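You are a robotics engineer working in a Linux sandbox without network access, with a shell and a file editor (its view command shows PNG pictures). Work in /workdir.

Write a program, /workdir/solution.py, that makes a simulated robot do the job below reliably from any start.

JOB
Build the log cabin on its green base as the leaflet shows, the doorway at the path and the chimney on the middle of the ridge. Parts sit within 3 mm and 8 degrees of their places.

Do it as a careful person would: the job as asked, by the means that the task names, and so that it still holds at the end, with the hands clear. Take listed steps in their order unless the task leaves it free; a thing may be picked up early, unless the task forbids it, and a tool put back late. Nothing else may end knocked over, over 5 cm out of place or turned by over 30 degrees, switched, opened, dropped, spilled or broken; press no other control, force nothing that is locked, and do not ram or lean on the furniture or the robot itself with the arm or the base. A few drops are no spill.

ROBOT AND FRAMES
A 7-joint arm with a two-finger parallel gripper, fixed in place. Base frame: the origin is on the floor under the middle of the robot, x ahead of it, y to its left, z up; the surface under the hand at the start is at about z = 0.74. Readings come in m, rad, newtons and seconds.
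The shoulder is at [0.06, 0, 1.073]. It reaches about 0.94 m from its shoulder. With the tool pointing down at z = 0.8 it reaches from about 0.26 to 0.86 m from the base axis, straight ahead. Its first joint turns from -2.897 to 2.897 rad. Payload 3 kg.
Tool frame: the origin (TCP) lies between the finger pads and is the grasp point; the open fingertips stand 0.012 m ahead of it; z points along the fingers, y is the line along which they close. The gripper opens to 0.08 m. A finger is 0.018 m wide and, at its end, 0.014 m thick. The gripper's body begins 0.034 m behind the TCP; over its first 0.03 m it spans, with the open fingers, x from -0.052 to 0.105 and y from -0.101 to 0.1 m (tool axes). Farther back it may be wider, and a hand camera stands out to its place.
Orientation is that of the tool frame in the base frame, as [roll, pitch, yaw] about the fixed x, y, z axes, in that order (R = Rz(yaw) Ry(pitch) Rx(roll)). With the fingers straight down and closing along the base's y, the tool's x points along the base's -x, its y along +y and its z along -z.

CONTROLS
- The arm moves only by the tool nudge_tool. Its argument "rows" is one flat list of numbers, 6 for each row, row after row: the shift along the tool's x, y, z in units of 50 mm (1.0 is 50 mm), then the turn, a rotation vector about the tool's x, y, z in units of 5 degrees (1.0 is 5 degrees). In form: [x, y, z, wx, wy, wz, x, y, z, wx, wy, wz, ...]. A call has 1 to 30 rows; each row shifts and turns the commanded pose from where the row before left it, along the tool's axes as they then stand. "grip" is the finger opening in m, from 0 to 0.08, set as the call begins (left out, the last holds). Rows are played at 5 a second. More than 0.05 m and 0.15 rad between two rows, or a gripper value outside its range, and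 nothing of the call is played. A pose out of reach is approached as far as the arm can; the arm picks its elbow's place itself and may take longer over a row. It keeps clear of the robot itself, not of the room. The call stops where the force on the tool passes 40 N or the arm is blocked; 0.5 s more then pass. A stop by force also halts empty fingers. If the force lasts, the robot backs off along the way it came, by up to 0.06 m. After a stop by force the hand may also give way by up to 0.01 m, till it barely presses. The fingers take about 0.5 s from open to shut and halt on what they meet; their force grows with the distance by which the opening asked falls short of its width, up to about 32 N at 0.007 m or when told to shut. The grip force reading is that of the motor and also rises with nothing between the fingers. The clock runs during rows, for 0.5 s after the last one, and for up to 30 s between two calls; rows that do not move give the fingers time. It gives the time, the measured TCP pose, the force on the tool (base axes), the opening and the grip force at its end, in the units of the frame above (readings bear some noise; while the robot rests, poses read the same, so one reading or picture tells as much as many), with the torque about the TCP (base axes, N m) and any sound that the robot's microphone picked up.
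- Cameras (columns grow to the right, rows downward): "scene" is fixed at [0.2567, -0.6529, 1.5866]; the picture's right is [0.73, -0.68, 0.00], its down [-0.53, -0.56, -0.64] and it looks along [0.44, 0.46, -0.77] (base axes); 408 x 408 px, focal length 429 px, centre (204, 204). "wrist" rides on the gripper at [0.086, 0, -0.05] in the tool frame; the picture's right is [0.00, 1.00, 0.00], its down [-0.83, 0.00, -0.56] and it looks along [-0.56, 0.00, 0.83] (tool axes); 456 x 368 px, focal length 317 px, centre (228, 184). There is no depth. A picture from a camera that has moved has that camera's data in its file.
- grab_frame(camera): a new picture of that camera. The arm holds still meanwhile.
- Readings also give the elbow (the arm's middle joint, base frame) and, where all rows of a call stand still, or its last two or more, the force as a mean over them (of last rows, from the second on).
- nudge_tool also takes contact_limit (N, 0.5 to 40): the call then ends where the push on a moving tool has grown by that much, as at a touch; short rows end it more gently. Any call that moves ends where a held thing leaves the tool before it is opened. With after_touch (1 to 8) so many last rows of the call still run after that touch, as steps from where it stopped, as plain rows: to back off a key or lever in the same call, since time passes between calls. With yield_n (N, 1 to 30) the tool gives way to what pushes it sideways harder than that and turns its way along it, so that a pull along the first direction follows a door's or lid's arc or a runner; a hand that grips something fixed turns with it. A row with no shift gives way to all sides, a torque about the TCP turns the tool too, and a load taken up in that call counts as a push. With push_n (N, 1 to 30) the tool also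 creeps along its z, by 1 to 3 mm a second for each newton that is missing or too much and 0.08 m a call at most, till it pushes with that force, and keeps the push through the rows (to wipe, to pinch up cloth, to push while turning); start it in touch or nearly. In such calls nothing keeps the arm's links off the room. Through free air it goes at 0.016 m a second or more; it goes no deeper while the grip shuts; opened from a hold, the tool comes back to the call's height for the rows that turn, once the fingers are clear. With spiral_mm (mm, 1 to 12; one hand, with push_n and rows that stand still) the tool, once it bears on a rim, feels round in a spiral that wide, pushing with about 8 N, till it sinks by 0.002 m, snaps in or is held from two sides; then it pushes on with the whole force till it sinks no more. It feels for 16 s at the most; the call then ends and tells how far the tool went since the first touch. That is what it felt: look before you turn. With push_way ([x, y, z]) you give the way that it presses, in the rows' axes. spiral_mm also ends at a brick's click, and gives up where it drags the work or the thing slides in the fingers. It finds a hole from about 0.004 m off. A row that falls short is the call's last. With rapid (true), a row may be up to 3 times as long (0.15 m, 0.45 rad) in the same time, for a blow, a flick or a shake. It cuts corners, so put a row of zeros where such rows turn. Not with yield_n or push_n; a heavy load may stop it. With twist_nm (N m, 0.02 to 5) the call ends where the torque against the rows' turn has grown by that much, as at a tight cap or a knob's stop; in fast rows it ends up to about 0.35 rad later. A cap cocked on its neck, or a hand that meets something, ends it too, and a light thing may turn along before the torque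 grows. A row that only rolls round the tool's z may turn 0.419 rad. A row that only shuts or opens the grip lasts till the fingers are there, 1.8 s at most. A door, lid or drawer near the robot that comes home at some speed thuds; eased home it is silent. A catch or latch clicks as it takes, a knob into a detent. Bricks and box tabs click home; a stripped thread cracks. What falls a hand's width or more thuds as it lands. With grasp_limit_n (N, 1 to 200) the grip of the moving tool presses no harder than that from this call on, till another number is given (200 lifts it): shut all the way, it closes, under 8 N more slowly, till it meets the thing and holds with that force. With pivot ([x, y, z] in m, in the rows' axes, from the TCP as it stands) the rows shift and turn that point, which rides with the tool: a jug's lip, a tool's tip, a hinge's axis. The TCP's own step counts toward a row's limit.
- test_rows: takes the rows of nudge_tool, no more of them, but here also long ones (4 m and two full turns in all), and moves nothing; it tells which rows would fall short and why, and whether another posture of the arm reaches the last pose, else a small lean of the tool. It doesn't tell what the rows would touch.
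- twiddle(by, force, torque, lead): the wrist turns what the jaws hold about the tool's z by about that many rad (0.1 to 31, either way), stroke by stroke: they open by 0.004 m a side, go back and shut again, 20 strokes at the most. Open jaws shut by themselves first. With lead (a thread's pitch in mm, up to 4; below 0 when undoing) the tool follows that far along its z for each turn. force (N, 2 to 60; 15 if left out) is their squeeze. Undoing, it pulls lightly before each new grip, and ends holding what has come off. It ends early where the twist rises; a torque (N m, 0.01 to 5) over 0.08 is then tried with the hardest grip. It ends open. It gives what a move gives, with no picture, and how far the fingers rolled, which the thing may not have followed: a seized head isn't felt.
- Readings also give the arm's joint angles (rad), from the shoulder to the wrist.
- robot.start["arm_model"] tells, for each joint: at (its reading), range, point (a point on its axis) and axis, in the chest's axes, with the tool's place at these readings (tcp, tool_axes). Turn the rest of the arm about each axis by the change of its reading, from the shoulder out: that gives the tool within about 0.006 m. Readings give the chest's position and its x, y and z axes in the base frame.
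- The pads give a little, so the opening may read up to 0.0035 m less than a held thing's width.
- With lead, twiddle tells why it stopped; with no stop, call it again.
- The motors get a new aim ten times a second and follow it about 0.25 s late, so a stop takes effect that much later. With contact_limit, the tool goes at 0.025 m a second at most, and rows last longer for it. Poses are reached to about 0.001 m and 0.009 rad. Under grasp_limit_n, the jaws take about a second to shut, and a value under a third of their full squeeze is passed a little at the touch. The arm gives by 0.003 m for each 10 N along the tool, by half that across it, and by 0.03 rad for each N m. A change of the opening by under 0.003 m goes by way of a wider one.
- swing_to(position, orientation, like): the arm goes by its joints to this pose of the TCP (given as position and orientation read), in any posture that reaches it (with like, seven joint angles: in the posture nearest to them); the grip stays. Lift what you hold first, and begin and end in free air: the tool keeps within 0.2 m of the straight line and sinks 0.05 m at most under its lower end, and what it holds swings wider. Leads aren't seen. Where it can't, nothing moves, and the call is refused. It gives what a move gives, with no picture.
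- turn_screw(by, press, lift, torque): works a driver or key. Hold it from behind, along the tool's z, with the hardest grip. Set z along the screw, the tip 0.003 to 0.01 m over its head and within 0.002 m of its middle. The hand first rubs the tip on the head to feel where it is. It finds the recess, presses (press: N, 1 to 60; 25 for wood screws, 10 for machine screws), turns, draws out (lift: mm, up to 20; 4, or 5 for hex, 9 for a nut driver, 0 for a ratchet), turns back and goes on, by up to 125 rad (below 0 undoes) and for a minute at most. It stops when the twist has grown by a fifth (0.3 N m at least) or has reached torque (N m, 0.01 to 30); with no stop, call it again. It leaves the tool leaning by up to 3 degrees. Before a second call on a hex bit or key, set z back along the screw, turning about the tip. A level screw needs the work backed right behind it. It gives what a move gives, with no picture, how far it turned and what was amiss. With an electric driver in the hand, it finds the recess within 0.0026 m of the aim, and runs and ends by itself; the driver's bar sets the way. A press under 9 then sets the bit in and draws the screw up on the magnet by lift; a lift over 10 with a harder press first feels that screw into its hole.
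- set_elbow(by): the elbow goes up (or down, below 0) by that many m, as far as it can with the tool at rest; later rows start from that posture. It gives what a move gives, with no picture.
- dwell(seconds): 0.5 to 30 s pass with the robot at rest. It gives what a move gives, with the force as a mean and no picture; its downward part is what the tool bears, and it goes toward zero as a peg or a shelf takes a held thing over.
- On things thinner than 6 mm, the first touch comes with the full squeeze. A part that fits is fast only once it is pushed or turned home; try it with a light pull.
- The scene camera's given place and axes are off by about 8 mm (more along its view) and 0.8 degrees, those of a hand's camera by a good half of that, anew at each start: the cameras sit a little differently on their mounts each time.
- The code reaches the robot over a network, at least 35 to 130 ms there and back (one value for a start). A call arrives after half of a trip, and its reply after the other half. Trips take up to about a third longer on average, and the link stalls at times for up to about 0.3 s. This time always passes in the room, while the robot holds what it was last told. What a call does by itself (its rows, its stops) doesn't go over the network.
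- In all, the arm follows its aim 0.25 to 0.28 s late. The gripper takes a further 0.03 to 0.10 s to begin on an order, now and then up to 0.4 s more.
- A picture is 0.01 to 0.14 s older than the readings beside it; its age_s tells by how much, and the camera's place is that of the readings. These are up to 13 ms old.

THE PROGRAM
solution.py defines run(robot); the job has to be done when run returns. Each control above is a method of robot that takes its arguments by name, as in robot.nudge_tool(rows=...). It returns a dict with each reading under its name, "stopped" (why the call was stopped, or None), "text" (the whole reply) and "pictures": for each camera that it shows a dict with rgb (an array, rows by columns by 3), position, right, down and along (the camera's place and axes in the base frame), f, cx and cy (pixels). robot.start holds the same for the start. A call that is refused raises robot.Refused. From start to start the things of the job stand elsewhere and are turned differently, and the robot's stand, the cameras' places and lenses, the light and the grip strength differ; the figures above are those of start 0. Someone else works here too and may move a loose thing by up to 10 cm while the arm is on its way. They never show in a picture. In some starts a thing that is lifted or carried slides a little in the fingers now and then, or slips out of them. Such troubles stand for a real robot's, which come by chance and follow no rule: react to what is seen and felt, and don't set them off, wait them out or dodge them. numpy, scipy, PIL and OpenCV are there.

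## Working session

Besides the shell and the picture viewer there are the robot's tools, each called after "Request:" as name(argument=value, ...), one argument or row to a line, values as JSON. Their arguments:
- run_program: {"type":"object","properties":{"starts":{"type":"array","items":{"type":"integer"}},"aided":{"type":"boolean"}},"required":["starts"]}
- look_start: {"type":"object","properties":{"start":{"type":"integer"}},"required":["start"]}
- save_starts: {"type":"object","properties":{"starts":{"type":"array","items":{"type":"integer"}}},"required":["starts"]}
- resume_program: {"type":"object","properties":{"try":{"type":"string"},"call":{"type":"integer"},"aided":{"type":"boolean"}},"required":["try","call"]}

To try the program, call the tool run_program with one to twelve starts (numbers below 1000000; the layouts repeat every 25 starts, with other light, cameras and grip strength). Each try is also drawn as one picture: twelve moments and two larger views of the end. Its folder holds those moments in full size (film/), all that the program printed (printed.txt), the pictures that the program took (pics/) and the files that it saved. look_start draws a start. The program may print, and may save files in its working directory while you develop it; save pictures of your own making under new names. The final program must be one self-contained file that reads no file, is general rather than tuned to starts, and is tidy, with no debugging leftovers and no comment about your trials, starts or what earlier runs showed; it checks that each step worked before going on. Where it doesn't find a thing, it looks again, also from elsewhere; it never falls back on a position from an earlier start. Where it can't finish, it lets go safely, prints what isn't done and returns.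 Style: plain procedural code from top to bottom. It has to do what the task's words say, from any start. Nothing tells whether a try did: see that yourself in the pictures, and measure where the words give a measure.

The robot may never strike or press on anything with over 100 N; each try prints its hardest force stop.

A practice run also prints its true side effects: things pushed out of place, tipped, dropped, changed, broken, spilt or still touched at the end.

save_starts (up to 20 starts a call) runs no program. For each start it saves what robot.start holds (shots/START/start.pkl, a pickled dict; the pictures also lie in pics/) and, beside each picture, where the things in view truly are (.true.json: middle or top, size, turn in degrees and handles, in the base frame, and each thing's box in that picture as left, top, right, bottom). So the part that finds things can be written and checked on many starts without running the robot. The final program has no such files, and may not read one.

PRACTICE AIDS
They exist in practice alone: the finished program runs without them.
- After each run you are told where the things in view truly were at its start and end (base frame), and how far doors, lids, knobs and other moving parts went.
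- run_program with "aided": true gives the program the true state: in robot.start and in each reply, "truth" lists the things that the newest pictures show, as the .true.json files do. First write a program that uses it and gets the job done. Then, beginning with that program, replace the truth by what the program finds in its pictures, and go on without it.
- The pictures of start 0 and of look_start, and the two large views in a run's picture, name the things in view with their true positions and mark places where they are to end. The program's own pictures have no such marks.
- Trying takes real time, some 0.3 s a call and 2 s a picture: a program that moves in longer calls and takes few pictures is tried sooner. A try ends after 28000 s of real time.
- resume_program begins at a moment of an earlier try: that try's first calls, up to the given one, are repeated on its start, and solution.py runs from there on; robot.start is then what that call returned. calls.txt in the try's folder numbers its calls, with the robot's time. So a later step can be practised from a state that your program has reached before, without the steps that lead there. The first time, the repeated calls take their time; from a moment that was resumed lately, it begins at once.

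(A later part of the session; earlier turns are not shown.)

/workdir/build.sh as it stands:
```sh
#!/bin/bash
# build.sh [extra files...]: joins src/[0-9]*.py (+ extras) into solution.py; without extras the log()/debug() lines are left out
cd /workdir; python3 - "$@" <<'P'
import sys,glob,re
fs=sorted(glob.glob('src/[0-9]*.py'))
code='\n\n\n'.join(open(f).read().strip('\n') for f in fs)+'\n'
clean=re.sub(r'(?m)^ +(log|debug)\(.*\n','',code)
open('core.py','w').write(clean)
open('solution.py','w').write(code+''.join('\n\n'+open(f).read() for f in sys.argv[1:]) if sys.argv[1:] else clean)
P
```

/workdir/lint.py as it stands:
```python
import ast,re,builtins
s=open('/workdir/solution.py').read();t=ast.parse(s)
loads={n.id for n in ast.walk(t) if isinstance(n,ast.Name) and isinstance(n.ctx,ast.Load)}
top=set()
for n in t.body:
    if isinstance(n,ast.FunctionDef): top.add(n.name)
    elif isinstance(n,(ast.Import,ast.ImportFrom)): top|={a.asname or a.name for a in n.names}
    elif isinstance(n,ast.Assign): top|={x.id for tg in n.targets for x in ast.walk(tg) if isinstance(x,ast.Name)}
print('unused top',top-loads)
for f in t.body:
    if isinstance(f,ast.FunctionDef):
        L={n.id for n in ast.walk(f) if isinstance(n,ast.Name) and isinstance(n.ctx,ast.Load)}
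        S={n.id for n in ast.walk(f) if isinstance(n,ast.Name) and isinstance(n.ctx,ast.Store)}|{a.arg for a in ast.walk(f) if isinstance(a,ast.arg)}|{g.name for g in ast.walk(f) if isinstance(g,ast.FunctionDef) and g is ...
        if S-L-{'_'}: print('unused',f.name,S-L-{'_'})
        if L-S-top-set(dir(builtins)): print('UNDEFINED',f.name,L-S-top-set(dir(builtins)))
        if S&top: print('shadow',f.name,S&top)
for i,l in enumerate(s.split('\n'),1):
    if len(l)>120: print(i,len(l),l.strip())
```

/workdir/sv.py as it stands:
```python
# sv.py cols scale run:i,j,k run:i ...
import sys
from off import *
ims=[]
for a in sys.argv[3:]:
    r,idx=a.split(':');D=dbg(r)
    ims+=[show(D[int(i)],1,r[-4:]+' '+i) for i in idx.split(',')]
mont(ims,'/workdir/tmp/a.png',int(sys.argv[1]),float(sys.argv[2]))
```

```bash
cd /workdir && grep -v '^~' runs/053_start7236/log.txt | cut -c1-200 | head -70
```

```text
15 gable t 828.4 from [433.4 -218.6 759.6] [-0.44 0.01 -0.9] stroke [26.7 13.7 0.3] [0.21 -0.39 -0.9]
   unwound [-0.6 -0.4 0.5 2.3 0.2 1.2 -0.2]
   0 close [0. -0.3 0.2 0.6 -0.1 0.] 0.76
   stroke [-0.5 1. -0.9] [-0.2, -0.3, -0.5] 
   unwound [-0.6 -0.4 0.5 2.3 0.2 1.2 -0.2]
   1 search
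   2 search
   seen gable [453.3 -210.3 748.5] 0.88
15 gable t 879.9 from [453.3 -210.3 748.5] [0. -1. 0.04] grasp [0. -15. 0.] [0. 1. -0.] 63 [0. -0.88 0.47] False
   3 close [-0.1 0.9 -0.3 -2.5 -0. 0.] 0.81
   4 close [-0.2 -0.4 0.3 -0.5 0.1 0.2] 0.84
   aside 0.0416
   5 hold [-0.2 0.2 -0.3 0. 0.1 -0.4] 0.88
   SHORT [-0.6 0.2 0.2 2.5 0.7 0.2 -1.] [498.8 -234.8 862.6] stopped in row 26: the held thing left t
   DROPPED 903.9 [498.8 -234.8 862.6] 0.0
   6 search
   7 search
   seen gable [491.2 -256.1 751.6] 0.88
   8 check [0.6 -0.5 -0.1 -0.3 -0. 0.1] 0.84
15 gable t 917.8 from [491.2 -256.1 751.6] [0.1 -0.98 -0.2] grasp [0. -15. 0.] [0. 1. -0.] 63 [0. -0.88 0.47] False
   9 close [-0.3 0.1 0. 0.3 -0.1 0.5] 0.89
   10 close [-0.1 -0.3 -0.4 -0.8 0.2 0.1] 0.88
   aside 0.0415
   11 hold [-0.1 -1.4 0.3 0. -0. 0.] 0.91
   12 hold [-0.2 0.5 -0. 0. -0.1 -0.3] 0.88
   seat [-0.02 -0.7 -0.02 0.12 -0.04 -0.05] [0.0, 0.6, 0.9] 0.0415 es on the row's line, as far along as the tool got
   13 search
   14 search
   seen gable [530.8 -245.2 757.8] 0.87
15 gable t 961.0 from [530.8 -245.2 757.8] [0. 0.87 0.49] stroke [-27.7 -1.6 20.8] [-0.21 -0.01 -0.98]
   15 close [0. -1.4 -0.5 2.4 -0. -0.2] 0.92
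   stroke [0.37 -0.02 0.38] [0.6, 0.4, -0.7] 
   16 search
   17 search
   seen gable [506.1 -246.4 761.6] 0.88
15 gable t 986.5 from [506.1 -246.4 761.6] [0. -0. 1.] grasp [0. 0. 7.] [0. 0. -1.] 34 [-0. 0. 1.] True
   18 close [-0.1 0.2 0.1 0.2 0.2 -0.1] 0.83
   19 close [-0.3 0. 0.7 0.1 -0. 0.1] 0.74
   20 hold [-0.1 0.1 0.5 -0. -0. 0.1] 0.88
   seat [0.61 0.5 0.29 0.08 -0.03 -0.2] [-1.2, 0.1, -0.8] 0.0137 es on the row's line, as far along as the tool got
   21 check [0.7 -0.1 0.7 0. -0.2 -0.2] 0.86
16 roof panel t 1017.9 from [695. -320. 761.2] [-0. -0. 1.] grasp [-28. 0. 12.] [0. 0. -1.] 33 [-0. -0.51 0.86] True
   22 close [0.5 -0.1 -0.6 0. -0. -0.] 0.84
   23 close [-0.7 0.3 0.4 -0.1 -0.1 0.] 0.87
   24 hold [-0.7 0.1 -0.9 0. 0.4 -0.1] 0.82
   seat [0.1 2.3 -0.8 -0.1 -0. -0.1] [0.9, 1.0, 0.3] 0.012 es on the row's line, as far along as the tool got
   25 check [0.5 -0.7 -0.2 0.6 -0.3 0.4] 0.82
17 roof panel t 1058.3 from [594. -489. 753.3] [-0.01 -0.09 1.] stroke [-120. 10. 0.] [0. 0. -1.]
   26 close [-0. -0.2 0.7 -1.2 -0.6 -0.3] 0.77
   stroke [0.4 -1.4 -2.9] [1.2, -1.9, 2.8] 
   27 search
   28 search
   seen roof panel [497.2 -491. 752.1] 0.82
17 roof panel t 1121.2 from [497.2 -491. 752.1] [-0. 0.01 1.] stroke [-30. 50. 0.] [0. 0. -1.]
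   29 close [-0. -0.3 -0.2 -0.6 -0.1 0.] 0.76
   stroke [-0.3 -11.6 -0.3] [-0.9, 0.3, 1.6] stopped in row 26: the force on the tool changed by as much 
   30 search
   31 search
   seen roof panel [475.6 -472.5 751.8] 0.82
17 roof panel t 1172.7 from [475.6 -472.5 751.8] [-0. 0.01 1.] grasp [-45. 0. 12.] [0. 0. -1.] 33 [-0. 0.51 0.86] True
   32 close [-0.3 -0.3 0.1 0.4 0.2 -0.] 0.9
   33 close [0.1 0.4 0.1 -0.3 -0. 0.] 0.82
   SHORT [-0.4 0.4 -0.3 2. 0.3 1. -0.6] [544.7 -328.6 924.4] stopped in row 12: the held thing left t
   DROPPED 1192.1 [542.9 -332.4 948.9] 0.0
   34 search
   35 search
   seen roof panel [403. -331.4 751.5] 0.84
   36 check [0.7 -0.9 -0. 1.1 -0.2 0.6] 0.87
```

```bash
cd /workdir && ./build.sh && python3 lint.py; ./build.sh x_dbg.py; rm -rf tmp/src_054; cp -r src tmp/src_054; df -h /workdir | tail -1
```

```text
unused top {'run'}
UNDEFINED run {'refusal'}
/dev/vda        252G   18G   64G  22% /
```

Request:
run_program(
  starts=[225,226,227,228,229,230,231,232,233,234,235,236],
)

```text
start 225: the program ran to its end; ended at 826 s after 480 calls; force stops 0; side effects: none; picture: runs/054_start225/film.png
truly, at the start (base frame, m): cabin base middle [0.694, -0.036, 0.757], turned -92.0 degrees; side wall log middle [0.533, 0.307, 0.758], turned -108.0 degrees; side wall log middle [0.603, 0.265, 0.759], turned -91.0 degrees; side wall log middle [0.648, 0.264, 0.759], turned -91.0 degrees; side wall log middle [0.693, 0.264, 0.759], turned -91.0 degrees; side wall log middle [0.738, 0.263, 0.759], turned -91.0 degrees; side wall log middle [0.858, 0.252, 0.755], turned 35.0 degrees; door log middle [0.566, 0.156, 0.759], turned 115.0 degrees; end wall log middle [0.5, -0.203, 0.75], turned 102.0 degrees; door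 log middle [0.619, 0.124, 0.759], turned 0.0 degrees; end wall log middle [0.602, -0.229, 0.759], turned -90.0 degrees; door log middle [0.699, 0.119, 0.759], turned -91.0 degrees; end wall log middle [0.647, -0.229, 0.759], turned -90.0 degrees; door log middle [0.753, 0.129, 0.759], turned 56.0 degrees; end wall log middle [0.692, -0.229, 0.759], turned -90.0 degrees; cabin gable middle [0.737, -0.229, 0.77], turned -90.0 degrees
truly, at the end (base frame, m): cabin base middle [0.694, -0.036, 0.757], turned -92.0 degrees; side wall log middle [0.708, -0.076, 0.803], turned 178.0 degrees; side wall log middle [0.708, -0.077, 0.822], turned 178.0 degrees; side wall log middle [0.711, 0.003, 0.783], turned 178.0 degrees; side wall log middle [0.711, 0.004, 0.803], turned 178.0 degrees; side wall log middle [0.708, -0.077, 0.783], turned 178.0 degrees; side wall log middle [0.711, 0.003, 0.822], turned -2.0 degrees; door log middle [0.637, -0.074, 0.793], turned 88.0 degrees; end wall log middle [0.639, -0.034, 0.812], turned 89.0 degrees; door log middle [0.637, -0.074, 0.774], turned -92.0 degrees; end wall log middle [0.78, -0.039, 0.774], turned -92.0 degrees; door log middle [0.64, 0.005, 0.774], turned -92.0 degrees; end wall log middle [0.78, -0.039, 0.793], turned -92.0 degrees; door log middle [0.64, 0.006, 0.793], turned 88.0 degrees; end wall log middle [0.78, -0.039, 0.812], turned -92.0 degrees; cabin gable middle [0.78, -0.04, 0.843], turned -92.0 degrees
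The cabin is built.

start 226: the program ran to its end; ended at 864 s after 506 calls; force stops 0; side effects: none; picture: runs/054_start226/film.png
truly, at the start (base frame, m): cabin base middle [0.67, 0.015, 0.757], turned -90.0 degrees; side wall log middle [0.395, 0.274, 0.75], turned 83.0 degrees; side wall log middle [0.683, 0.329, 0.759], turned -89.0 degrees; side wall log middle [0.728, 0.329, 0.759], turned -89.0 degrees; side wall log middle [0.773, 0.33, 0.759], turned -89.0 degrees; end wall log middle [0.46, -0.095, 0.75], turned 69.0 degrees; end wall log middle [0.603, -0.179, 0.759], turned -90.0 degrees; door log middle [0.677, 0.159, 0.759], turned -70.0 degrees; end wall log middle [0.648, -0.179, 0.759], turned -90.0 degrees; door log middle [0.733, 0.159, 0.759], turned -165.0 degrees; end wall log middle [0.693, -0.179, 0.759], turned -90.0 degrees; cabin gable middle [0.412, -0.241, 0.762], turned 97.0 degrees; roof panel middle [0.694, -0.309, 0.76], turned 0.0 degrees; cabin gable middle [0.784, -0.237, 0.77], turned 170.0 degrees; roof panel middle [0.733, -0.466, 0.756], turned 46.0 degrees; chimney middle [0.493, -0.392, 0.761], turned 10.0 degrees
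truly, at the end (base frame, m): cabin base middle [0.67, 0.015, 0.757], turned -90.0 degrees; side wall log middle [0.685, 0.055, 0.803], turned 0.0 degrees; side wall log middle [0.685, -0.026, 0.822], turned -180.0 degrees; side wall log middle [0.685, -0.025, 0.783], turned -180.0 degrees; side wall log middle [0.685, 0.055, 0.783], turned -180.0 degrees; side wall log middle [0.685, -0.025, 0.803], turned -180.0 degrees; side wall log middle [0.685, 0.054, 0.822], turned -180.0 degrees; door log middle [0.614, 0.055, 0.793], turned 90.0 degrees; end wall log middle [0.756, 0.015, 0.793], turned 90.0 degrees; end wall log middle [0.756, 0.015, 0.774], turned -90.0 degrees; end wall log middle [0.614, 0.015, 0.812], turned -90.0 degrees; door log middle [0.614, 0.055, 0.774], turned 90.0 degrees; end wall log middle [0.756, 0.015, 0.812], turned -90.0 degrees; cabin gable middle [0.756, 0.015, 0.843], turned 90.0 degrees; roof panel middle [0.685, 0.048, 0.853], turned 0.0 degrees; cabin gable middle [0.614, 0.014, 0.843], turned -90.0 degrees
The cabin is built.

start 227: the program ran to its end; ended at 1145 s after 654 calls; force stops 0; side effects: none; picture: runs/054_start227/film.png
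truly, at the start (base frame, m): cabin base middle [0.627, 0.016, 0.757], turned -88.0 degrees; side wall log middle [0.427, 0.357, 0.755], turned -176.0 degrees; side wall log middle [0.553, 0.315, 0.759], turned -93.0 degrees; side wall log middle [0.598, 0.313, 0.759], turned -93.0 degrees; side wall log middle [0.642, 0.311, 0.759], turned -93.0 degrees; side wall log middle [0.687, 0.308, 0.759], turned -93.0 degrees; side wall log middle [0.732, 0.306, 0.759], turned -93.0 degrees; door log middle [0.458, 0.142, 0.747], turned -59.0 degrees; end wall log middle [0.507, -0.179, 0.759], turned -90.0 degrees; door log middle [0.57, 0.156, 0.759], turned -120.0 degrees; end wall log middle [0.552, -0.179, 0.759], turned -90.0 degrees; door log middle [0.66, 0.141, 0.759], turned 16.0 degrees; end wall log middle [0.603, -0.157, 0.759], turned 102.0 degrees; door log middle [0.716, 0.178, 0.759], turned 122.0 degrees; end wall log middle [0.642, -0.179, 0.759], turned -90.0 degrees; cabin gable middle [0.789, -0.183, 0.759], turned -98.0 degrees
truly, at the end (base frame, m): cabin base middle [0.627, 0.016, 0.757], turned -88.0 degrees; side wall log middle [0.644, -0.024, 0.803], turned -178.0 degrees; side wall log middle [0.64, 0.057, 0.822], turned -178.0 degrees; side wall log middle [0.644, -0.024, 0.783], turned -178.0 degrees; side wall log middle [0.64, 0.056, 0.783], turned -177.0 degrees; side wall log middle [0.641, 0.056, 0.803], turned -178.0 degrees; door log middle [0.569, 0.054, 0.793], turned -88.0 degrees; end wall log middle [0.713, 0.019, 0.793], turned -87.0 degrees; door log middle [0.569, 0.053, 0.774], turned 92.0 degrees; end wall log middle [0.713, 0.019, 0.774], turned -88.0 degrees; door log middle [0.573, -0.026, 0.774], turned -88.0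 degrees; end wall log middle [0.572, 0.014, 0.812], turned 92.0 degrees; door log middle [0.573, -0.027, 0.793], turned 92.0 degrees; end wall log middle [0.713, 0.019, 0.812], turned -88.0 degrees; cabin gable middle [0.571, 0.014, 0.843], turned -88.0 degrees; roof panel middle [0.641, 0.05, 0.853], turned -178.0 degrees
The cabin is built.

start 228: the program ran to its end; ended at 798 s after 486 calls; force stops 0; side effects: none; picture: runs/054_start228/film.png
truly, at the start (base frame, m): cabin base middle [0.688, -0.037, 0.757], turned -84.0 degrees; side wall log middle [0.488, 0.258, 0.756], turned 174.0 degrees; side wall log middle [0.6, 0.275, 0.759], turned -92.0 degrees; side wall log middle [0.645, 0.274, 0.759], turned -92.0 degrees; side wall log middle [0.69, 0.273, 0.759], turned -92.0 degrees; side wall log middle [0.735, 0.272, 0.759], turned -92.0 degrees; side wall log middle [0.78, 0.27, 0.759], turned -92.0 degrees; door log middle [0.48, 0.146, 0.75], turned 78.0 degrees; end wall log middle [0.558, -0.229, 0.759], turned -90.0 degrees; door log middle [0.603, 0.119, 0.759], turned -141.0 degrees; end wall log middle [0.602, -0.25, 0.759], turned 96.0 degrees; door log middle [0.695, 0.129, 0.759], turned -92.0 degrees; end wall log middle [0.648, -0.229, 0.759], turned -90.0 degrees; door log middle [0.757, 0.127, 0.759], turned -92.0 degrees; end wall log middle [0.693, -0.229, 0.759], turned -90.0 degrees; cabin gable middle [0.466, -0.186, 0.762], turned -68.0 degrees
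truly, at the end (base frame, m): cabin base middle [0.688, -0.037, 0.757], turned -84.0 degrees; side wall log middle [0.699, 0.004, 0.803], turned -174.0 degrees; side wall log middle [0.699, 0.004, 0.783], turned -174.0 degrees; side wall log middle [0.707, -0.076, 0.783], turned -174.0 degrees; side wall log middle [0.707, -0.076, 0.803], turned -174.0 degrees; side wall log middle [0.699, 0.004, 0.822], turned -174.0 degrees; door log middle [0.628, -0.004, 0.793], turned 96.0 degrees; end wall log middle [0.632, -0.043, 0.812], turned -84.0 degrees; door log middle [0.637, -0.083, 0.793], turned 96.0 degrees; end wall log middle [0.773, -0.029, 0.774], turned 96.0 degrees; door log middle [0.636, -0.083, 0.774], turned -84.0 degrees; end wall log middle [0.774, -0.029, 0.793], turned -84.0 degrees; door log middle [0.628, -0.003, 0.774], turned -84.0 degrees; end wall log middle [0.773, -0.029, 0.812], turned -84.0 degrees; cabin gable middle [0.774, -0.028, 0.843], turned 96.0 degrees; roof panel middle [0.706, -0.069, 0.853], turned -174.0 degrees
The cabin is built.

start 229: the program ran to its end; ended at 893 s after 502 calls; force stops 0; side effects: none; picture: runs/054_start229/film.png
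truly, at the start (base frame, m): cabin base middle [0.62, -0.085, 0.757], turned -90.0 degrees; side wall log middle [0.436, 0.223, 0.755], turned -160.0 degrees; side wall log middle [0.553, 0.213, 0.759], turned -90.0 degrees; side wall log middle [0.598, 0.213, 0.759], turned -90.0 degrees; side wall log middle [0.643, 0.213, 0.759], turned -90.0 degrees; side wall log middle [0.688, 0.213, 0.759], turned -90.0 degrees; side wall log middle [0.733, 0.213, 0.759], turned -90.0 degrees; door log middle [0.473, 0.064, 0.755], turned -12.0 degrees; end wall log middle [0.49, -0.237, 0.759], turned 123.0 degrees; door log middle [0.605, 0.037, 0.759], turned -3.0 degrees; end wall log middle [0.552, -0.279, 0.759], turned -90.0 degrees; door log middle [0.704, 0.089, 0.759], turned 124.0 degrees; end wall log middle [0.599, -0.295, 0.759], turned 80.0 degrees; door log middle [0.772, 0.093, 0.75], turned 88.0 degrees; end wall log middle [0.642, -0.279, 0.759], turned -90.0 degrees; cabin gable middle [0.687, -0.279, 0.77], turned -90.0 degrees
truly, at the end (base frame, m): cabin base middle [0.62, -0.085, 0.757], turned -90.0 degrees; side wall log middle [0.635, -0.045, 0.803], turned 180.0 degrees; side wall log middle [0.635, -0.124, 0.822], turned 180.0 degrees; side wall log middle [0.636, -0.125, 0.803], turned 180.0 degrees; side wall log middle [0.636, -0.125, 0.783], turned 180.0 degrees; side wall log middle [0.636, -0.045, 0.783], turned 180.0 degrees; door log middle [0.565, -0.045, 0.793], turned -90.0 degrees; end wall log middle [0.707, -0.085, 0.793], turned -90.0 degrees; door log middle [0.564, -0.045, 0.774], turned -90.0 degrees; end wall log middle [0.565, -0.085, 0.812], turned -90.0 degrees; door log middle [0.565, -0.125, 0.793], turned 90.0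 degrees; end wall log middle [0.707, -0.085, 0.774], turned 90.0 degrees; door log middle [0.564, -0.125, 0.774], turned 90.0 degrees; end wall log middle [0.707, -0.085, 0.812], turned -90.0 degrees; cabin gable middle [0.706, -0.084, 0.843], turned -90.0 degrees; roof panel middle [0.635, -0.051, 0.853], turned 0.0 degrees
The cabin is built.

start 230: the program ran to its end; ended at 1594 s after 855 calls; force stops 1, the hardest at 40 N; side effects: none; picture: runs/054_start230/film.png
truly, at the start (base frame, m): cabin base middle [0.624, -0.041, 0.757], turned -89.0 degrees; side wall log middle [0.425, 0.302, 0.754], turned 40.0 degrees; side wall log middle [0.553, 0.263, 0.759], turned -90.0 degrees; side wall log middle [0.598, 0.263, 0.759], turned -90.0 degrees; side wall log middle [0.63, 0.273, 0.759], turned 86.0 degrees; side wall log middle [0.688, 0.263, 0.759], turned -90.0 degrees; side wall log middle [0.733, 0.263, 0.759], turned -90.0 degrees; door log middle [0.417, 0.17, 0.75], turned -50.0 degrees; end wall log middle [0.507, -0.229, 0.759], turned -90.0 degrees; door log middle [0.572, 0.134, 0.759], turned 34.0 degrees; end wall log middle [0.552, -0.229, 0.759], turned -90.0 degrees; door log middle [0.636, 0.082, 0.755], turned 124.0 degrees; end wall log middle [0.604, -0.245, 0.759], turned 94.0 degrees; door log middle [0.728, 0.117, 0.759], turned -139.0 degrees; end wall log middle [0.642, -0.229, 0.759], turned -90.0 degrees; cabin gable middle [0.687, -0.229, 0.77], turned -90.0 degrees
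truly, at the end (base frame, m): cabin base middle [0.624, -0.041, 0.757], turned -89.0 degrees; side wall log middle [0.638, -0.001, 0.803], turned 0.0 degrees; side wall log middle [0.639, -0.081, 0.803], turned -180.0 degrees; side wall log middle [0.638, -0.001, 0.822], turned 1.0 degrees; side wall log middle [0.639, -0.08, 0.783], turned -179.0 degrees; side wall log middle [0.638, 0.0, 0.783], turned -179.0 degrees; end wall log middle [0.71, -0.04, 0.793], turned -90.0 degrees; end wall log middle [0.709, -0.04, 0.774], turned -89.0 degrees; door log middle [0.567, -0.001, 0.793], turned -90.0 degrees; end wall log middle [0.71, -0.041, 0.812], turned 90.0 degrees; door log middle [0.567, -0.002, 0.774], turned 91.0 degrees; end wall log middle [0.568, -0.042, 0.812], turned -89.0 degrees; cabin gable middle [0.709, -0.04, 0.843], turned -90.0 degrees; roof panel middle [0.639, -0.008, 0.853], turned 1.0 degrees; cabin gable middle [0.568, -0.042, 0.843], turned -89.0 degrees; roof panel middle [0.639, -0.074, 0.853], turned 1.0 degrees
The cabin is built.

start 231: the program ran to its end; ended at 852 s after 493 calls; force stops 0; side effects: none; picture: runs/054_start231/film.png
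truly, at the start (base frame, m): cabin base middle [0.678, -0.039, 0.757], turned -90.0 degrees; side wall log middle [0.436, 0.245, 0.75], turned -102.0 degrees; side wall log middle [0.574, 0.284, 0.759], turned -92.0 degrees; side wall log middle [0.624, 0.294, 0.759], turned 92.0 degrees; side wall log middle [0.665, 0.284, 0.759], turned -79.0 degrees; side wall log middle [0.715, 0.313, 0.759], turned -95.0 degrees; side wall log middle [0.769, 0.267, 0.759], turned -88.0 degrees; door log middle [0.492, 0.144, 0.75], turned -89.0 degrees; end wall log middle [0.518, -0.234, 0.757], turned -11.0 degrees; door log middle [0.63, 0.119, 0.759], turned -88.0 degrees; end wall log middle [0.603, -0.229, 0.759], turned -90.0 degrees; door log middle [0.708, 0.132, 0.759], turned -162.0 degrees; end wall log middle [0.648, -0.229, 0.759], turned -90.0 degrees; door log middle [0.768, 0.146, 0.759], turned 19.0 degrees; end wall log middle [0.693, -0.229, 0.759], turned -90.0 degrees; cabin gable middle [0.738, -0.229, 0.77], turned -90.0 degrees
truly, at the end (base frame, m): cabin base middle [0.678, -0.039, 0.757], turned -90.0 degrees; side wall log middle [0.694, -0.079, 0.803], turned 180.0 degrees; side wall log middle [0.694, 0.001, 0.803], turned 180.0 degrees; side wall log middle [0.694, 0.0, 0.822], turned 0.0 degrees; side wall log middle [0.694, -0.08, 0.822], turned 180.0 degrees; side wall log middle [0.694, 0.001, 0.783], turned 180.0 degrees; side wall log middle [0.694, -0.079, 0.783], turned 180.0 degrees; door log middle [0.622, 0.001, 0.774], turned -90.0 degrees; end wall log middle [0.765, -0.039, 0.793], turned 90.0 degrees; door log middle [0.622, -0.079, 0.774], turned -90.0 degrees; end wall log middle [0.622, -0.039, 0.812], turned -90.0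 degrees; door log middle [0.623, 0.001, 0.793], turned -90.0 degrees; end wall log middle [0.764, -0.04, 0.774], turned -90.0 degrees; door log middle [0.623, -0.079, 0.793], turned -90.0 degrees; end wall log middle [0.765, -0.04, 0.812], turned -90.0 degrees; cabin gable middle [0.765, -0.039, 0.843], turned -90.0 degrees
The cabin is built.

start 232: the program ran to its end; ended at 1012 s after 579 calls; force stops 0; side effects: none; picture: runs/054_start232/film.png
truly, at the start (base frame, m): cabin base middle [0.608, -0.089, 0.757], turned -86.0 degrees; side wall log middle [0.478, 0.237, 0.758], turned 118.0 degrees; side wall log middle [0.552, 0.218, 0.759], turned -91.0 degrees; side wall log middle [0.597, 0.217, 0.759], turned -91.0 degrees; side wall log middle [0.639, 0.248, 0.759], turned -97.0 degrees; side wall log middle [0.687, 0.216, 0.759], turned -91.0 degrees; side wall log middle [0.796, 0.258, 0.755], turned 45.0 degrees; door log middle [0.493, 0.102, 0.759], turned 31.0 degrees; end wall log middle [0.507, -0.279, 0.759], turned -90.0 degrees; door log middle [0.573, 0.058, 0.759], turned 144.0 degrees; end wall log middle [0.552, -0.279, 0.759], turned -90.0 degrees; door log middle [0.632, 0.086, 0.759], turned -101.0 degrees; end wall log middle [0.597, -0.279, 0.759], turned -90.0 degrees; door log middle [0.694, 0.058, 0.759], turned -91.0 degrees; end wall log middle [0.642, -0.279, 0.759], turned -90.0 degrees; cabin gable middle [0.416, -0.269, 0.762], turned 90.0 degrees
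truly, at the end (base frame, m): cabin base middle [0.608, -0.089, 0.757], turned -86.0 degrees; side wall log middle [0.62, -0.049, 0.783], turned 4.0 degrees; side wall log middle [0.625, -0.129, 0.783], turned -176.0 degrees; side wall log middle [0.62, -0.049, 0.822], turned -176.0 degrees; side wall log middle [0.626, -0.128, 0.822], turned -176.0 degrees; side wall log middle [0.626, -0.129, 0.803], turned -177.0 degrees; side wall log middle [0.621, -0.049, 0.803], turned 3.0 degrees; end wall log middle [0.552, -0.093, 0.812], turned -86.0 degrees; end wall log middle [0.694, -0.084, 0.793], turned -86.0 degrees; door log middle [0.55, -0.053, 0.793], turned -87.0 degrees; end wall log middle [0.694, -0.084, 0.812], turned -86.0 degrees; door log middle [0.549, -0.053, 0.774], turned -86.0 degrees; end wall log middle [0.694, -0.084, 0.774], turned -86.0 degrees; cabin gable middle [0.694, -0.084, 0.843], turned 94.0 degrees; roof panel middle [0.622, -0.055, 0.853], turned -176.0 degrees; cabin gable middle [0.552, -0.093, 0.843], turned -86.0 degrees
The cabin is built.

start 233: the program ran to its end; ended at 861 s after 499 calls; force stops 0; side effects: none; picture: runs/054_start233/film.png
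truly, at the start (base frame, m): cabin base middle [0.624, -0.094, 0.757], turned -87.0 degrees; side wall log middle [0.453, 0.237, 0.754], turned -114.0 degrees; side wall log middle [0.553, 0.213, 0.759], turned -90.0 degrees; side wall log middle [0.598, 0.213, 0.759], turned -90.0 degrees; side wall log middle [0.648, 0.273, 0.759], turned -88.0 degrees; side wall log middle [0.688, 0.213, 0.759], turned -90.0 degrees; side wall log middle [0.733, 0.213, 0.759], turned -90.0 degrees; door log middle [0.475, 0.114, 0.75], turned -92.0 degrees; end wall log middle [0.475, -0.298, 0.757], turned -143.0 degrees; door log middle [0.58, 0.086, 0.759], turned 92.0 degrees; end wall log middle [0.553, -0.279, 0.759], turned -90.0 degrees; door log middle [0.627, 0.055, 0.759], turned -3.0 degrees; end wall log middle [0.598, -0.279, 0.759], turned -90.0 degrees; door log middle [0.757, 0.085, 0.755], turned 18.0 degrees; end wall log middle [0.643, -0.279, 0.759], turned -90.0 degrees; cabin gable middle [0.688, -0.279, 0.77], turned -90.0 degrees
truly, at the end (base frame, m): cabin base middle [0.624, -0.094, 0.757], turned -87.0 degrees; side wall log middle [0.642, -0.133, 0.803], turned -177.0 degrees; side wall log middle [0.638, -0.053, 0.783], turned -177.0 degrees; side wall log middle [0.642, -0.133, 0.783], turned -177.0 degrees; side wall log middle [0.642, -0.134, 0.822], turned -178.0 degrees; side wall log middle [0.638, -0.054, 0.822], turned -178.0 degrees; side wall log middle [0.638, -0.053, 0.803], turned -177.0 degrees; door log middle [0.571, -0.137, 0.793], turned -87.0 degrees; end wall log middle [0.711, -0.09, 0.793], turned -87.0 degrees; door log middle [0.571, -0.136, 0.774], turned 93.0 degrees; end wall log middle [0.569, -0.096, 0.812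], turned -87.0 degrees; door log middle [0.567, -0.056, 0.774], turned -87.0 degrees; end wall log middle [0.711, -0.09, 0.774], turned -87.0 degrees; door log middle [0.567, -0.057, 0.793], turned 93.0 degrees; end wall log middle [0.711, -0.09, 0.812], turned -87.0 degrees; cabin gable middle [0.711, -0.091, 0.843], turned -88.0 degrees
The cabin is built.

start 234: the program ran to its end; ended at 1269 s after 655 calls; force stops 0; side effects: none; picture: runs/054_start234/film.png
truly, at the start (base frame, m): cabin base middle [0.665, -0.099, 0.757], turned -88.0 degrees; side wall log middle [0.548, 0.2, 0.759], turned -85.0 degrees; side wall log middle [0.593, 0.204, 0.759], turned -85.0 degrees; side wall log middle [0.638, 0.208, 0.759], turned -85.0 degrees; side wall log middle [0.682, 0.212, 0.759], turned -85.0 degrees; side wall log middle [0.727, 0.216, 0.759], turned -85.0 degrees; side wall log middle [0.772, 0.22, 0.759], turned -85.0 degrees; door log middle [0.462, 0.08, 0.75], turned -90.0 degrees; end wall log middle [0.475, -0.257, 0.75], turned -76.0 degrees; door log middle [0.614, 0.045, 0.759], turned 147.0 degrees; end wall log middle [0.607, -0.293, 0.759], turned -91.0 degrees; door log middle [0.704, 0.069, 0.759], turned -85.0 degrees; end wall log middle [0.652, -0.293, 0.759], turned -91.0 degrees; door log middle [0.766, 0.075, 0.759], turned -85.0 degrees; end wall log middle [0.697, -0.294, 0.759], turned -91.0 degrees; cabin gable middle [0.562, -0.475, 0.77], turned -94.0 degrees
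truly, at the end (base frame, m): cabin base middle [0.665, -0.099, 0.757], turned -88.0 degrees; side wall log middle [0.682, -0.138, 0.803], turned -178.0 degrees; side wall log middle [0.679, -0.058, 0.803], turned -178.0 degrees; side wall log middle [0.682, -0.139, 0.783], turned -178.0 degrees; side wall log middle [0.679, -0.059, 0.783], turned -178.0 degrees; side wall log middle [0.679, -0.059, 0.822], turned -178.0 degrees; door log middle [0.611, -0.141, 0.793], turned -88.0 degrees; end wall log middle [0.751, -0.097, 0.812], turned -88.0 degrees; door log middle [0.608, -0.061, 0.793], turned 92.0 degrees; end wall log middle [0.752, -0.096, 0.793], turned -88.0 degrees; door log middle [0.611, -0.141, 0.774], turned -88.0 degrees; end wall log middle [0.609, -0.101, 0.812], turned -88.0 degrees; door log middle [0.608, -0.061, 0.774], turned -88.0 degrees; end wall log middle [0.751, -0.096, 0.774], turned -88.0 degrees; cabin gable middle [0.751, -0.097, 0.843], turned -88.0 degrees; roof panel middle [0.68, -0.066, 0.853], turned 2.0 degrees
The cabin is built.

start 235: the program ran to its end; ended at 891 s after 478 calls; force stops 0; side effects: none; picture: runs/054_start235/film.png
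truly, at the start (base frame, m): cabin base middle [0.493, 0.519, 0.757], turned -40.0 degrees; side wall log middle [0.101, 0.573, 0.75], turned 18.0 degrees; side wall log middle [0.24, 0.683, 0.759], turned -45.0 degrees; side wall log middle [0.272, 0.715, 0.759], turned -45.0 degrees; side wall log middle [0.304, 0.746, 0.759], turned -45.0 degrees; side wall log middle [0.336, 0.778, 0.759], turned -45.0 degrees; side wall log middle [0.367, 0.81, 0.759], turned -45.0 degrees; door log middle [0.255, 0.5, 0.75], turned -19.0 degrees; end wall log middle [0.437, 0.26, 0.75], turned 112.0 degrees; door log middle [0.305, 0.573, 0.759], turned 89.0 degrees; end wall log middle [0.576, 0.357, 0.759], turned 143.0 degrees; door log middle [0.402, 0.641, 0.759], turned 31.0 degrees; end wall log middle [0.62, 0.367, 0.759], turned -45.0 degrees; door log middle [0.479, 0.707, 0.759], turned 172.0 degrees; end wall log middle [0.652, 0.398, 0.759], turned -45.0 degrees; cabin gable middle [0.683, 0.43, 0.77], turned -45.0 degrees
truly, at the end (base frame, m): cabin base middle [0.493, 0.519, 0.757], turned -40.0 degrees; side wall log middle [0.534, 0.506, 0.803], turned -130.0 degrees; side wall log middle [0.533, 0.506, 0.783], turned -130.0 degrees; side wall log middle [0.472, 0.557, 0.783], turned -130.0 degrees; side wall log middle [0.472, 0.557, 0.803], turned -130.0 degrees; side wall log middle [0.472, 0.556, 0.822], turned -130.0 degrees; door log middle [0.427, 0.502, 0.774], turned -40.0 degrees; end wall log middle [0.548, 0.586, 0.774], turned 140.0 degrees; door log middle [0.488, 0.451, 0.793], turned -40.0 degrees; end wall log middle [0.458, 0.477, 0.812], turned 141.0 degrees; end wall log middle [0.548, 0.586, 0.812], turned -40.0 degrees; door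 log middle [0.427, 0.502, 0.793], turned 140.0 degrees; end wall log middle [0.548, 0.585, 0.793], turned -40.0 degrees; cabin gable middle [0.548, 0.585, 0.843], turned -40.0 degrees; roof panel middle [0.477, 0.553, 0.853], turned 50.0 degrees; cabin gable middle [0.457, 0.477, 0.843], turned -40.0 degrees
The cabin is built.

start 236: the program ran to its end; ended at 1170 s after 627 calls; force stops 0; side effects: none; picture: runs/054_start236/film.png
truly, at the start (base frame, m): cabin base middle [0.679, 0.018, 0.757], turned -86.0 degrees; side wall log middle [0.464, 0.289, 0.754], turned -155.0 degrees; side wall log middle [0.681, 0.322, 0.759], turned -86.0 degrees; side wall log middle [0.74, 0.338, 0.759], turned -72.0 degrees; side wall log middle [0.82, 0.323, 0.747], turned -88.0 degrees; end wall log middle [0.488, -0.21, 0.754], turned 161.0 degrees; end wall log middle [0.597, -0.195, 0.759], turned -87.0 degrees; door log middle [0.712, 0.163, 0.759], turned 18.0 degrees; end wall log middle [0.642, -0.193, 0.759], turned -87.0 degrees; door log middle [0.795, 0.192, 0.759], turned 61.0 degrees; end wall log middle [0.687, -0.191, 0.759], turned -87.0 degrees; cabin gable middle [0.38, -0.262, 0.762], turned 117.0 degrees; roof panel middle [0.695, -0.32, 0.76], turned 3.0 degrees; cabin gable middle [0.777, -0.186, 0.77], turned -87.0 degrees; roof panel middle [0.594, -0.489, 0.753], turned 175.0 degrees; chimney middle [0.559, -0.334, 0.77], turned 97.0 degrees
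truly, at the end (base frame, m): cabin base middle [0.679, 0.018, 0.757], turned -86.0 degrees; side wall log middle [0.691, 0.059, 0.803], turned -176.0 degrees; side wall log middle [0.696, -0.02, 0.803], turned -176.0 degrees; side wall log middle [0.691, 0.059, 0.783], turned -176.0 degrees; side wall log middle [0.696, -0.021, 0.783], turned -176.0 degrees; side wall log middle [0.696, -0.02, 0.822], turned -176.0 degrees; side wall log middle [0.691, 0.06, 0.822], turned 4.0 degrees; door log middle [0.62, 0.054, 0.793], turned 94.0 degrees; end wall log middle [0.764, 0.024, 0.812], turned -86.0 degrees; door log middle [0.62, 0.054, 0.774], turned -86.0 degrees; end wall log middle [0.765, 0.024, 0.774], turned -86.0 degrees; end wall log middle [0.623, 0.015, 0.812], turned -86.0 degrees; end wall log middle [0.765, 0.024, 0.793], turned -86.0 degrees; cabin gable middle [0.764, 0.025, 0.843], turned -87.0 degrees; roof panel middle [0.691, 0.054, 0.853], turned 4.0 degrees; cabin gable middle [0.622, 0.016, 0.843], turned -86.0 degrees
The cabin is built.
```

```bash
cd /workdir && cat ev.sh; N=520 ./ev.sh $(ls runs | grep ^054_); grep -n -B12 -A6 FORCE runs/054_start230/log.txt | grep -v '[-:]~' | cut -c1-220
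```

```text
#!/bin/bash
# very compact event list
for r in "$@"; do echo "== $r"; /workdir/lg.sh $r | grep -v "^cal\|^found\|^END" | sed 's/ c[0-9]*=[0-9]*//g; s/ h[0-9]*=[0-9]*//g; s/ ?[0-9]*//g; s/ \(seen\|miss\|gone\) [a-z ]*\[[^]]*\] [0-9.]*//g; s/ leaning [a-z 0-9.-]*\[[^]]*\]//g; s/ k[0-9]*=[0-9]*//g; s/SHORT \[[^]]*\] \[[^]]*\]//g; s/stopped in row [0-9]*: the held thing left t[a-z]*//g' | cut -c1-150 | grep "\*\|DROP\|block\|FOLL\|FORCE\|WRONG" | tr '\n' ';' | cut -c1-${N:-1500}; echo; done
== 054_start225
3s t183 (693,263):   DROPPED 198.9 [706.2 141.3 873.2] 0.0001;8s t375 (604,264):   DROPPED 394.0 [668. 85.6 890.3] 0.0;

== 054_start226
2e t151 (691,-179): blocked [1.1 -0.6 -51.5 -0.1 0.4 0.] [0.0, 0.5, 1.3];13s t529 (772,329):   DROPPED 548.3 [680.6 78.6 903.] 0.0002;17r t722 (733,-465)*: aside(1/6) S0.2;

== 054_start227
6d t303 (458,142) up-0.0,1.0*: aside S-0.2;15g t653 (789,-183) up0.0,0.8*: stroke [-8.9 28.6 -21.1] [-0.6, 1.7, 4.1];15g t683 (776,-221) up-0.0,1.0*: stroke [-1.1 -1.1 -0.1] [-1.1, 0.7, 4.0];15g t711 (798,-247) up0.0,1.0*: aside S-0.0;15g t752 (483,-225) up0.0,0.9*: stroke [0.11 -0.47 -0.22] [0.6, -0.8, -0.3];15g t778 (477,-225) up-0.0,0.9*:(2/4) stroke [0.6 -1.2 1.] [1.0, -0.1, 0.0];15g t808 (472,-225) up-0.0,1.0*: aside S1.3;15g t853 (484,-225) up0.0,0.9*: stroke [-2.3 1.6 -1.2] [0.2, 0.2, -0.7];17r t960 (710,-46

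== 054_start228

== 054_start229
8s t362 (643,212):(8/3) blocked [-0.1 0. -48.5 0. 0. 0.1] [0.4, -0.2, 0.8];17r t701 (704,-559)*: stroke [-2.7 -0.2 -6.6] [0.3, 0.2, 0.3];17r t742 (674,-561)*: aside(1/6) S-0.5;18c t825 (484,-380):(6/18) blocked [1.3 1.6 -50.1 -0.3 0.1 0.2] [0.2, -0.2, -0.1];

== 054_start230
6d t317 (636,81)*: aside(9/22) S-0.0;12s t584 (630,272)*: aside S-1.7;13s t675 (382,322): blocked [0.1 0.9 -48.8 -0.3 0.1 -0.2] [-0.1, 0.9, 0.1];13s t693 (305,349):   DROPPED 712.2 [487.1 220.5 898.3] 0.0;13s t723 (404,216) up-0.0,1.0*: aside S-0.5;13s t779 (382,322) up1.0,-0.0*: aside S0.5;17r t962 (672,-518):   DROPPED 984.5 [642.1 -241. 956.9] 0.0;17r t999 (682,-420)*: aside(6/1)(4/12) S-2.1;17r t1050 (489,-374) up-0.0,0.7*:(2/0)(3/0) blocked [-0.3 0.6 -49.5 -0.2 -0.4 -0.] [-0.5, 0.2, 0.1];17r t1074 (500,-373)*:

== 054_start231
5d t255 (708,132)*: aside S-0.1;15g t635 (804,-218)*: aside(2/8) S0.6;

== 054_start232
0d t71 (631,84):(4/1) blocked [1.5 -0.7 -51.7 -0. -0.2 -0.3] [0.2, 0.0, 0.0];3s t276 (686,215):   DROPPED 292.2 [687.9 195.9 813.6] 0.0001;17c t790 (454,-476) up0.0,1.0*: aside(2/6) S1.9;17r t842 (548,-561)*: stroke [1.5 0.4 1.7] [1.1, -0.3, 4.0];17r t883 (523,-547)*: aside(1/8) S0.4;

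== 054_start233
3s t195 (732,212):   DROPPED 210.5 [732.4 192.7 814.2] 0.0;6d t327 (757,84)*: aside(1/6) S0.9;

== 054_start234
2e t158 (474,-257): blocked [0.3 0.8 -4.8 0.1 -0. -0.3] [-0.4, -0.7, 0.1] stopped in row 9: the force on the tool;11e t492 (475,-257): blocked [0.1 0.2 -4.6 -0.1 -0. 0.1] [0.3, 0.3, 0.1] stopped in row 9: the force on the tool;13s t600 (771,219):   DROPPED 618.2 [757.2 139.9 903.8] 0.0;13s t637 (753,215) up0.0,1.0*: aside S-0.6;13s t681 (644,173) up0.0,1.0*: aside(2/0) S0.5;13s t727 (643,173) up1.0,0.0*: aside S-1.9;17r t923 (692,-594)*:(6/2);17r t961 (698,-600)*:(7/2) stroke [-0.8 2.9 -0.7] [0.4, 0.2, 4.3];17r t10

== 054_start235
13s t545 (367,809)*: aside(1/23) S0.6;15g t648 (715,461)*: aside(2/8) S2.7;17r t764 (845,205) up0.0,0.4*: stroke [0.4 -0.8 1.4] [1.4, -0.4, 4.9];

== 054_start236
13s t563 (820,322) up0.0,1.0*: stroke [-1. -1. 0.3] [-0.8, 1.1, 3.4];13s t594 (828,264) up0.0,1.0*: aside S-0.5;13s t635 (629,275) up0.0,1.0*: blocked [0.8 0.8 -51.8 -0.1 0.2 -0.4] [-0.4, -0.6, 0.3];13s t659 (716,266) up-0.0,1.0*: aside S0.6;13s t716 (729,277) up-0.0,1.0*: aside S0.4;13s t770 (627,274) up1.0,-0.0*: aside S1.2;17r t971 (593,-489)*: stroke [-1.4 -0.9 -1.6] [0.8, -1.9, 3.8];17r t1034 (484,-486)*: aside(6/6) S-0.4;

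583-   172 hold [0.3 0.4 0. -0. 0.2 -0.1] 0.86
584-   seat [0.56 -0.82 1. 0.11 0.12 -0.13] [0.2, -0.9, -0.1] 0.0124 es on the row's line, as far along as the tool got
589-   173 check [0.1 -0.2 0.3 0.1 -0.2 -0.] 0.83
590-18 chimney t 1465.8 from [485.6 -514.5 754.8] [0.01 1. 0.04] stroke [-50. 70. 0.] [0. 0. -1.]
592-   174 close [0.4 0.1 0.2 0.3 0.6 -0.3] 0.9
593:   FORCE 1492.1 stopped in row 11: the force on the tool passed its limit at 40 N (the readings are from after the stop); the commanded pose is now the measured one [-0.4, -0.5, 2.4] [435.1 -447.8 781.2]
594-   stroke [-0.5 -2.9 -1.5] [-0.4, -0.5, 2.4] stopped in row 11: the force on the tool passed its limit at
596-   175 search
598-   176 search
599-   seen chimney [436.2 -460.8 755.5] 0.82
```

```bash
cd /workdir && sed -n '/^17 roof panel t 962/,$p' runs/054_start230/log.txt | grep -v '^~\|search$' | sed 's/es on the row.*//' | cut -c1-170 | head -90
```

```text
17 roof panel t 962.5 from [672.3 -518.6 756.7] [0.08 -0. 1.] grasp [-45. 0. 12.] [0. 0. -1.] 33 [0. 0.51 0.86] True
   102 close [-0.7 -0.2 -0. -0.2 0.1 -0.1] 0.94
   103 close [-0.2 -0.2 0. 0.5 -0. 0.] 0.89
   SHORT [-0. 0.5 -0.5 1.7 0.6 1.2 -0.6] [643.6 -238.2 934.2] stopped in row 14: the held thing left t
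   DROPPED 984.5 [642.1 -241. 956.9] 0.0
   seen roof panel [682.9 -420.9 760.8] 0.66
   106 check [0.6 -1.5 -0.3 0.7 0.1 -0.4] 0.87
17 roof panel t 999.1 from [682.9 -420.9 760.8] [0.02 -0.01 -1.] grasp [55.5 -1.9 -19.5] [-0. 0.17 0.98] 31 [0. -0.69 -0.72] False
   107 close [0. -1.3 1.6 1.5 0.8 0.7] 0.78
   108 close [1. -0.1 -0.3 -1.5 0.3 0.1] 0.77
   aside 0.0094
   109 hold [-0.1 -1.4 -5.5 0.9 -0. -0.1] 0.48
   110 hold [-0.7 3.7 2.2 -12. -0.1 -0.2] 0.76
   seat [-0.9 1. -2.1 0.1 -0.3 -0.2] [-0.5, 0.2, 0.4] 0.0094 
   seen roof panel [489.8 -374.6 762.7] 0.69
17 roof panel t 1050.0 from [489.8 -374.6 762.7] [-0. 0.68 -0.73] grasp [55.5 -10.8 -17.1] [-0. 0.98 0.17] 31 [0. -0.94 0.34] False
   113 close [1. 1. 1.7 -1.3 -0. 0.1] 0.7
   114 close [0.8 -2.3 2.2 -0.2 0.2 -0.4] 0.49
   115 close [0.8 -3. 2.7 -0. 0.1 0.1] 0.37
   blocked [-0.3 0.6 -49.5 -0.2 -0.4 -0.] [-0.5, 0.2, 0.1] 
   seen roof panel [500. -373.7 762.5] 0.7
17 roof panel t 1074.3 from [500. -373.7 762.5] [-0.01 0.02 -1.] grasp [55.5 -1.9 -19.5] [-0. 0.17 0.98] 31 [0. -0.69 -0.72] False
   118 close [1.4 -0.9 1.8 -1.3 -0.7 -0.3] 0.72
   119 close [1.3 -0.7 0.6 0.5 -0.5 -0.2] 0.81
   aside 0.0093
   120 hold [-0.4 -0.8 -0.7 -3.8 -0. -0.1] 0.71
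   121 hold [-0.3 -0. 1. -1.1 -0. 0.1] 0.82
   seat [-0.15 -0.87 0.37 0.09 -0.04 -0.14] [-0.5, 0.6, 0.3] 0.0093 
   seen roof panel [491.6 -324.5 763.] 0.69
17 roof panel t 1116.3 from [491.6 -324.5 763.] [-0. 0.68 -0.73] grasp [55.5 -10.8 -17.1] [-0. 0.98 0.17] 31 [0. -0.94 0.34] False
   124 close [1. 1.1 2. -1.2 -0. 0.1] 0.71
   blocked [-0. -1.1 -7.8 -0. 0. 0.3] [-0.3, 0.3, -0.5] stopped in row 6: the force on the tool 
   seen roof panel [491.7 -323.9 763.4] 0.67
17 roof panel t 1136.4 from [491.7 -323.9 763.4] [-0.01 0.7 -0.71] grasp [55.5 -1.9 -19.5] [-0. 0.17 0.98] 31 [0. -0.69 -0.72] False
   127 close [2.5 -1.8 3.4 1.2 -1. 0.2] 0.76
17 roof panel t 1146.5 from [495.4 -326.3 762.3] [-0. -0.72 -0.7] grasp [55.5 -10.8 -17.1] [-0. 0.98 0.17] 31 [0. -0.94 0.34] False
   128 close [-0.9 3.1 -1. -3.7 0.5 0.2] 0.72
   129 close [1.2 -0.1 1.1 -0.7 0.1 -0.2] 0.62
   130 close [0.5 -0.6 0.5 -0. -0.4 -0.5] 0.71
   aside 0.0094
   131 hold [-0. -5.1 -0.1 0.2 0.1 0.] 0.32
   132 hold [0. -4.6 -0.1 0.2 0. 0.] 0.22
   seat [0.1 6.2 -3. 0. -0.2 0.] [0.0, 0.0, 0.9] 0.0094 
   seen roof panel [326.3 -305.1 753.4] 0.69
17 roof panel t 1196.5 from [326.3 -305.1 753.4] [-0.02 0.01 -1.] grasp [55.5 -1.9 -19.5] [-0. 0.17 0.98] 31 [0. -0.69 -0.72] False
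   135 close [2.3 0. 1.5 -0.5 -0.9 0.2] 0.73
   136 close [0.5 -0.2 1. -0.6 0.3 0.2] 0.72
   aside 0.0092
   137 hold [-0.1 -0.9 -2. -1.4 -0. -0.] 0.53
   138 hold [-0.1 1.1 2.7 -6.5 -0. 0.1] 0.66
   seat [0.86 -0.99 0.23 0.17 -0.02 0.23] [1.0, 0.9, 0.4] 0.0092 
   seen roof panel [490.8 -324.7 762.5] 0.69
17 roof panel t 1238.4 from [490.8 -324.7 762.5] [-0. 0.68 -0.73] grasp [55.5 -10.8 -17.1] [-0. 0.98 0.17] 31 [0. -0.94 0.34] False
   141 close [1.5 0.8 1.6 -1.1 0.1 0.2] 0.7
   142 close [0.2 -2.3 2. -0. 0.2 -0.5] 0.4
   143 close [0.7 -2.6 2.3 -0. -0.1 -0.1] 0.34
   blocked [-0.5 0.6 -48.8 0. -0.2 0.] [0.8, 0.3, 0.8] 
   seen roof panel [500.4 -324.3 762.2] 0.7
17 roof panel t 1262.3 from [500.4 -324.3 762.2] [-0.01 0.03 -1.] grasp [55.5 -1.9 -19.5] [-0. 0.17 0.98] 31 [0. -0.69 -0.72] False
   146 close [1.2 -0.6 1.5 -1.6 -0.8 -0.2] 0.71
   147 close [0.6 -0.8 1.1 -0.2 0.1 0.1] 0.73
   aside 0.0094
   148 hold [-0.3 0. 0.8 -0.2 -0. -0.2] 0.81
   149 hold [0.4 0.1 0.2 0.1 0. -0.] 0.85
   seat [0.73 -0.1 -0.49 0.02 0.06 0.28] [0.0, 0.2, -0.3] 0.0094 
   seen roof panel [490.2 -274.7 762.9] 0.69
17 roof panel t 1306.8 from [490.2 -274.7 762.9] [0. 0.69 -0.73] grasp [55.5 -10.8 -17.1] [-0. 0.98 0.17] 31 [0. -0.94 0.34] False
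   152 close [0.9 0.9 2. -1.4 0.3 0.1] 0.7
   153 close [0.4 -2. 2.2 -0.1 0.2 -0.] 0.5
   154 close [1.2 -2.8 2.5 -0. -0.1 -0.1] 0.35
   blocked [-1.4 -0.5 -49.4 -0. -0.1 -0.3] [-0.6, -0.5, 0.1] 
   seen roof panel [500.4 -274.1 762.5] 0.69
17 roof panel t 1330.2 from [500.4 -274.1 762.5] [-0.01 0.02 -1.] grasp [55.5 -1.9 -19.5] [-0. 0.17 0.98] 31 [0. -0.69 -0.72] False
   157 close [0.9 -0.8 1.8 -1.2 -0.6 -0.2] 0.72
   158 close [1. -0.6 1. -0.2 0.1 0.1] 0.77
   aside 0.0093
   159 hold [0. 0.1 3.8 0. -0. 0.] 0.21
   160 hold [-0.2 -0.7 -0.1 -9.6 -0. 0.1] 0.65
   seat [-0.5 -1. -1.1 0.1 0.1 0.1] [-0.1, -0.2, 1.3] 0.0093 
   seen roof panel [489.3 -323.5 762.9] 0.7
17 roof panel t 1371.8 from [489.3 -323.5 762.9] [-0. 0.68 -0.73] grasp [55.5 -10.8 -17.1] [-0. 0.98 0.17] 31 [0. -0.94 0.34] False
   163 close [1.1 1.1 1.9 -1.3 0. 0.1] 0.7
   164 close [0.9 0.1 0.9 -0.6 0.1 -0.3] 0.67
   165 close [-0.1 -0.5 0.5 -0. -0.2 -0.3] 0.71
   aside 0.009
   166 hold [0. -2.4 1.5 -0. 0.1 0.] 0.35
   167 hold [-0.2 -0.3 0.9 -5.8 0. 0.] 0.51
   seat [0.81 0.84 0.01 -0.13 0. -0.09] [-0.6, 0.2, -0.9] 0.009 
   seen roof panel [393.7 -363.5 752.3] 0.86
17 roof panel t 1424.4 from [393.7 -363.5 752.3] [0. -0.01 1.] grasp [-28. 0. 12.] [0. 0. -1.] 33 [0. 0.51 0.86] True
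```

```bash
cd /workdir && python3 sv.py 3 1 054_start230:141,142,143,148,149,131 2>&1 | tail -3
```

```text
(no output)
```

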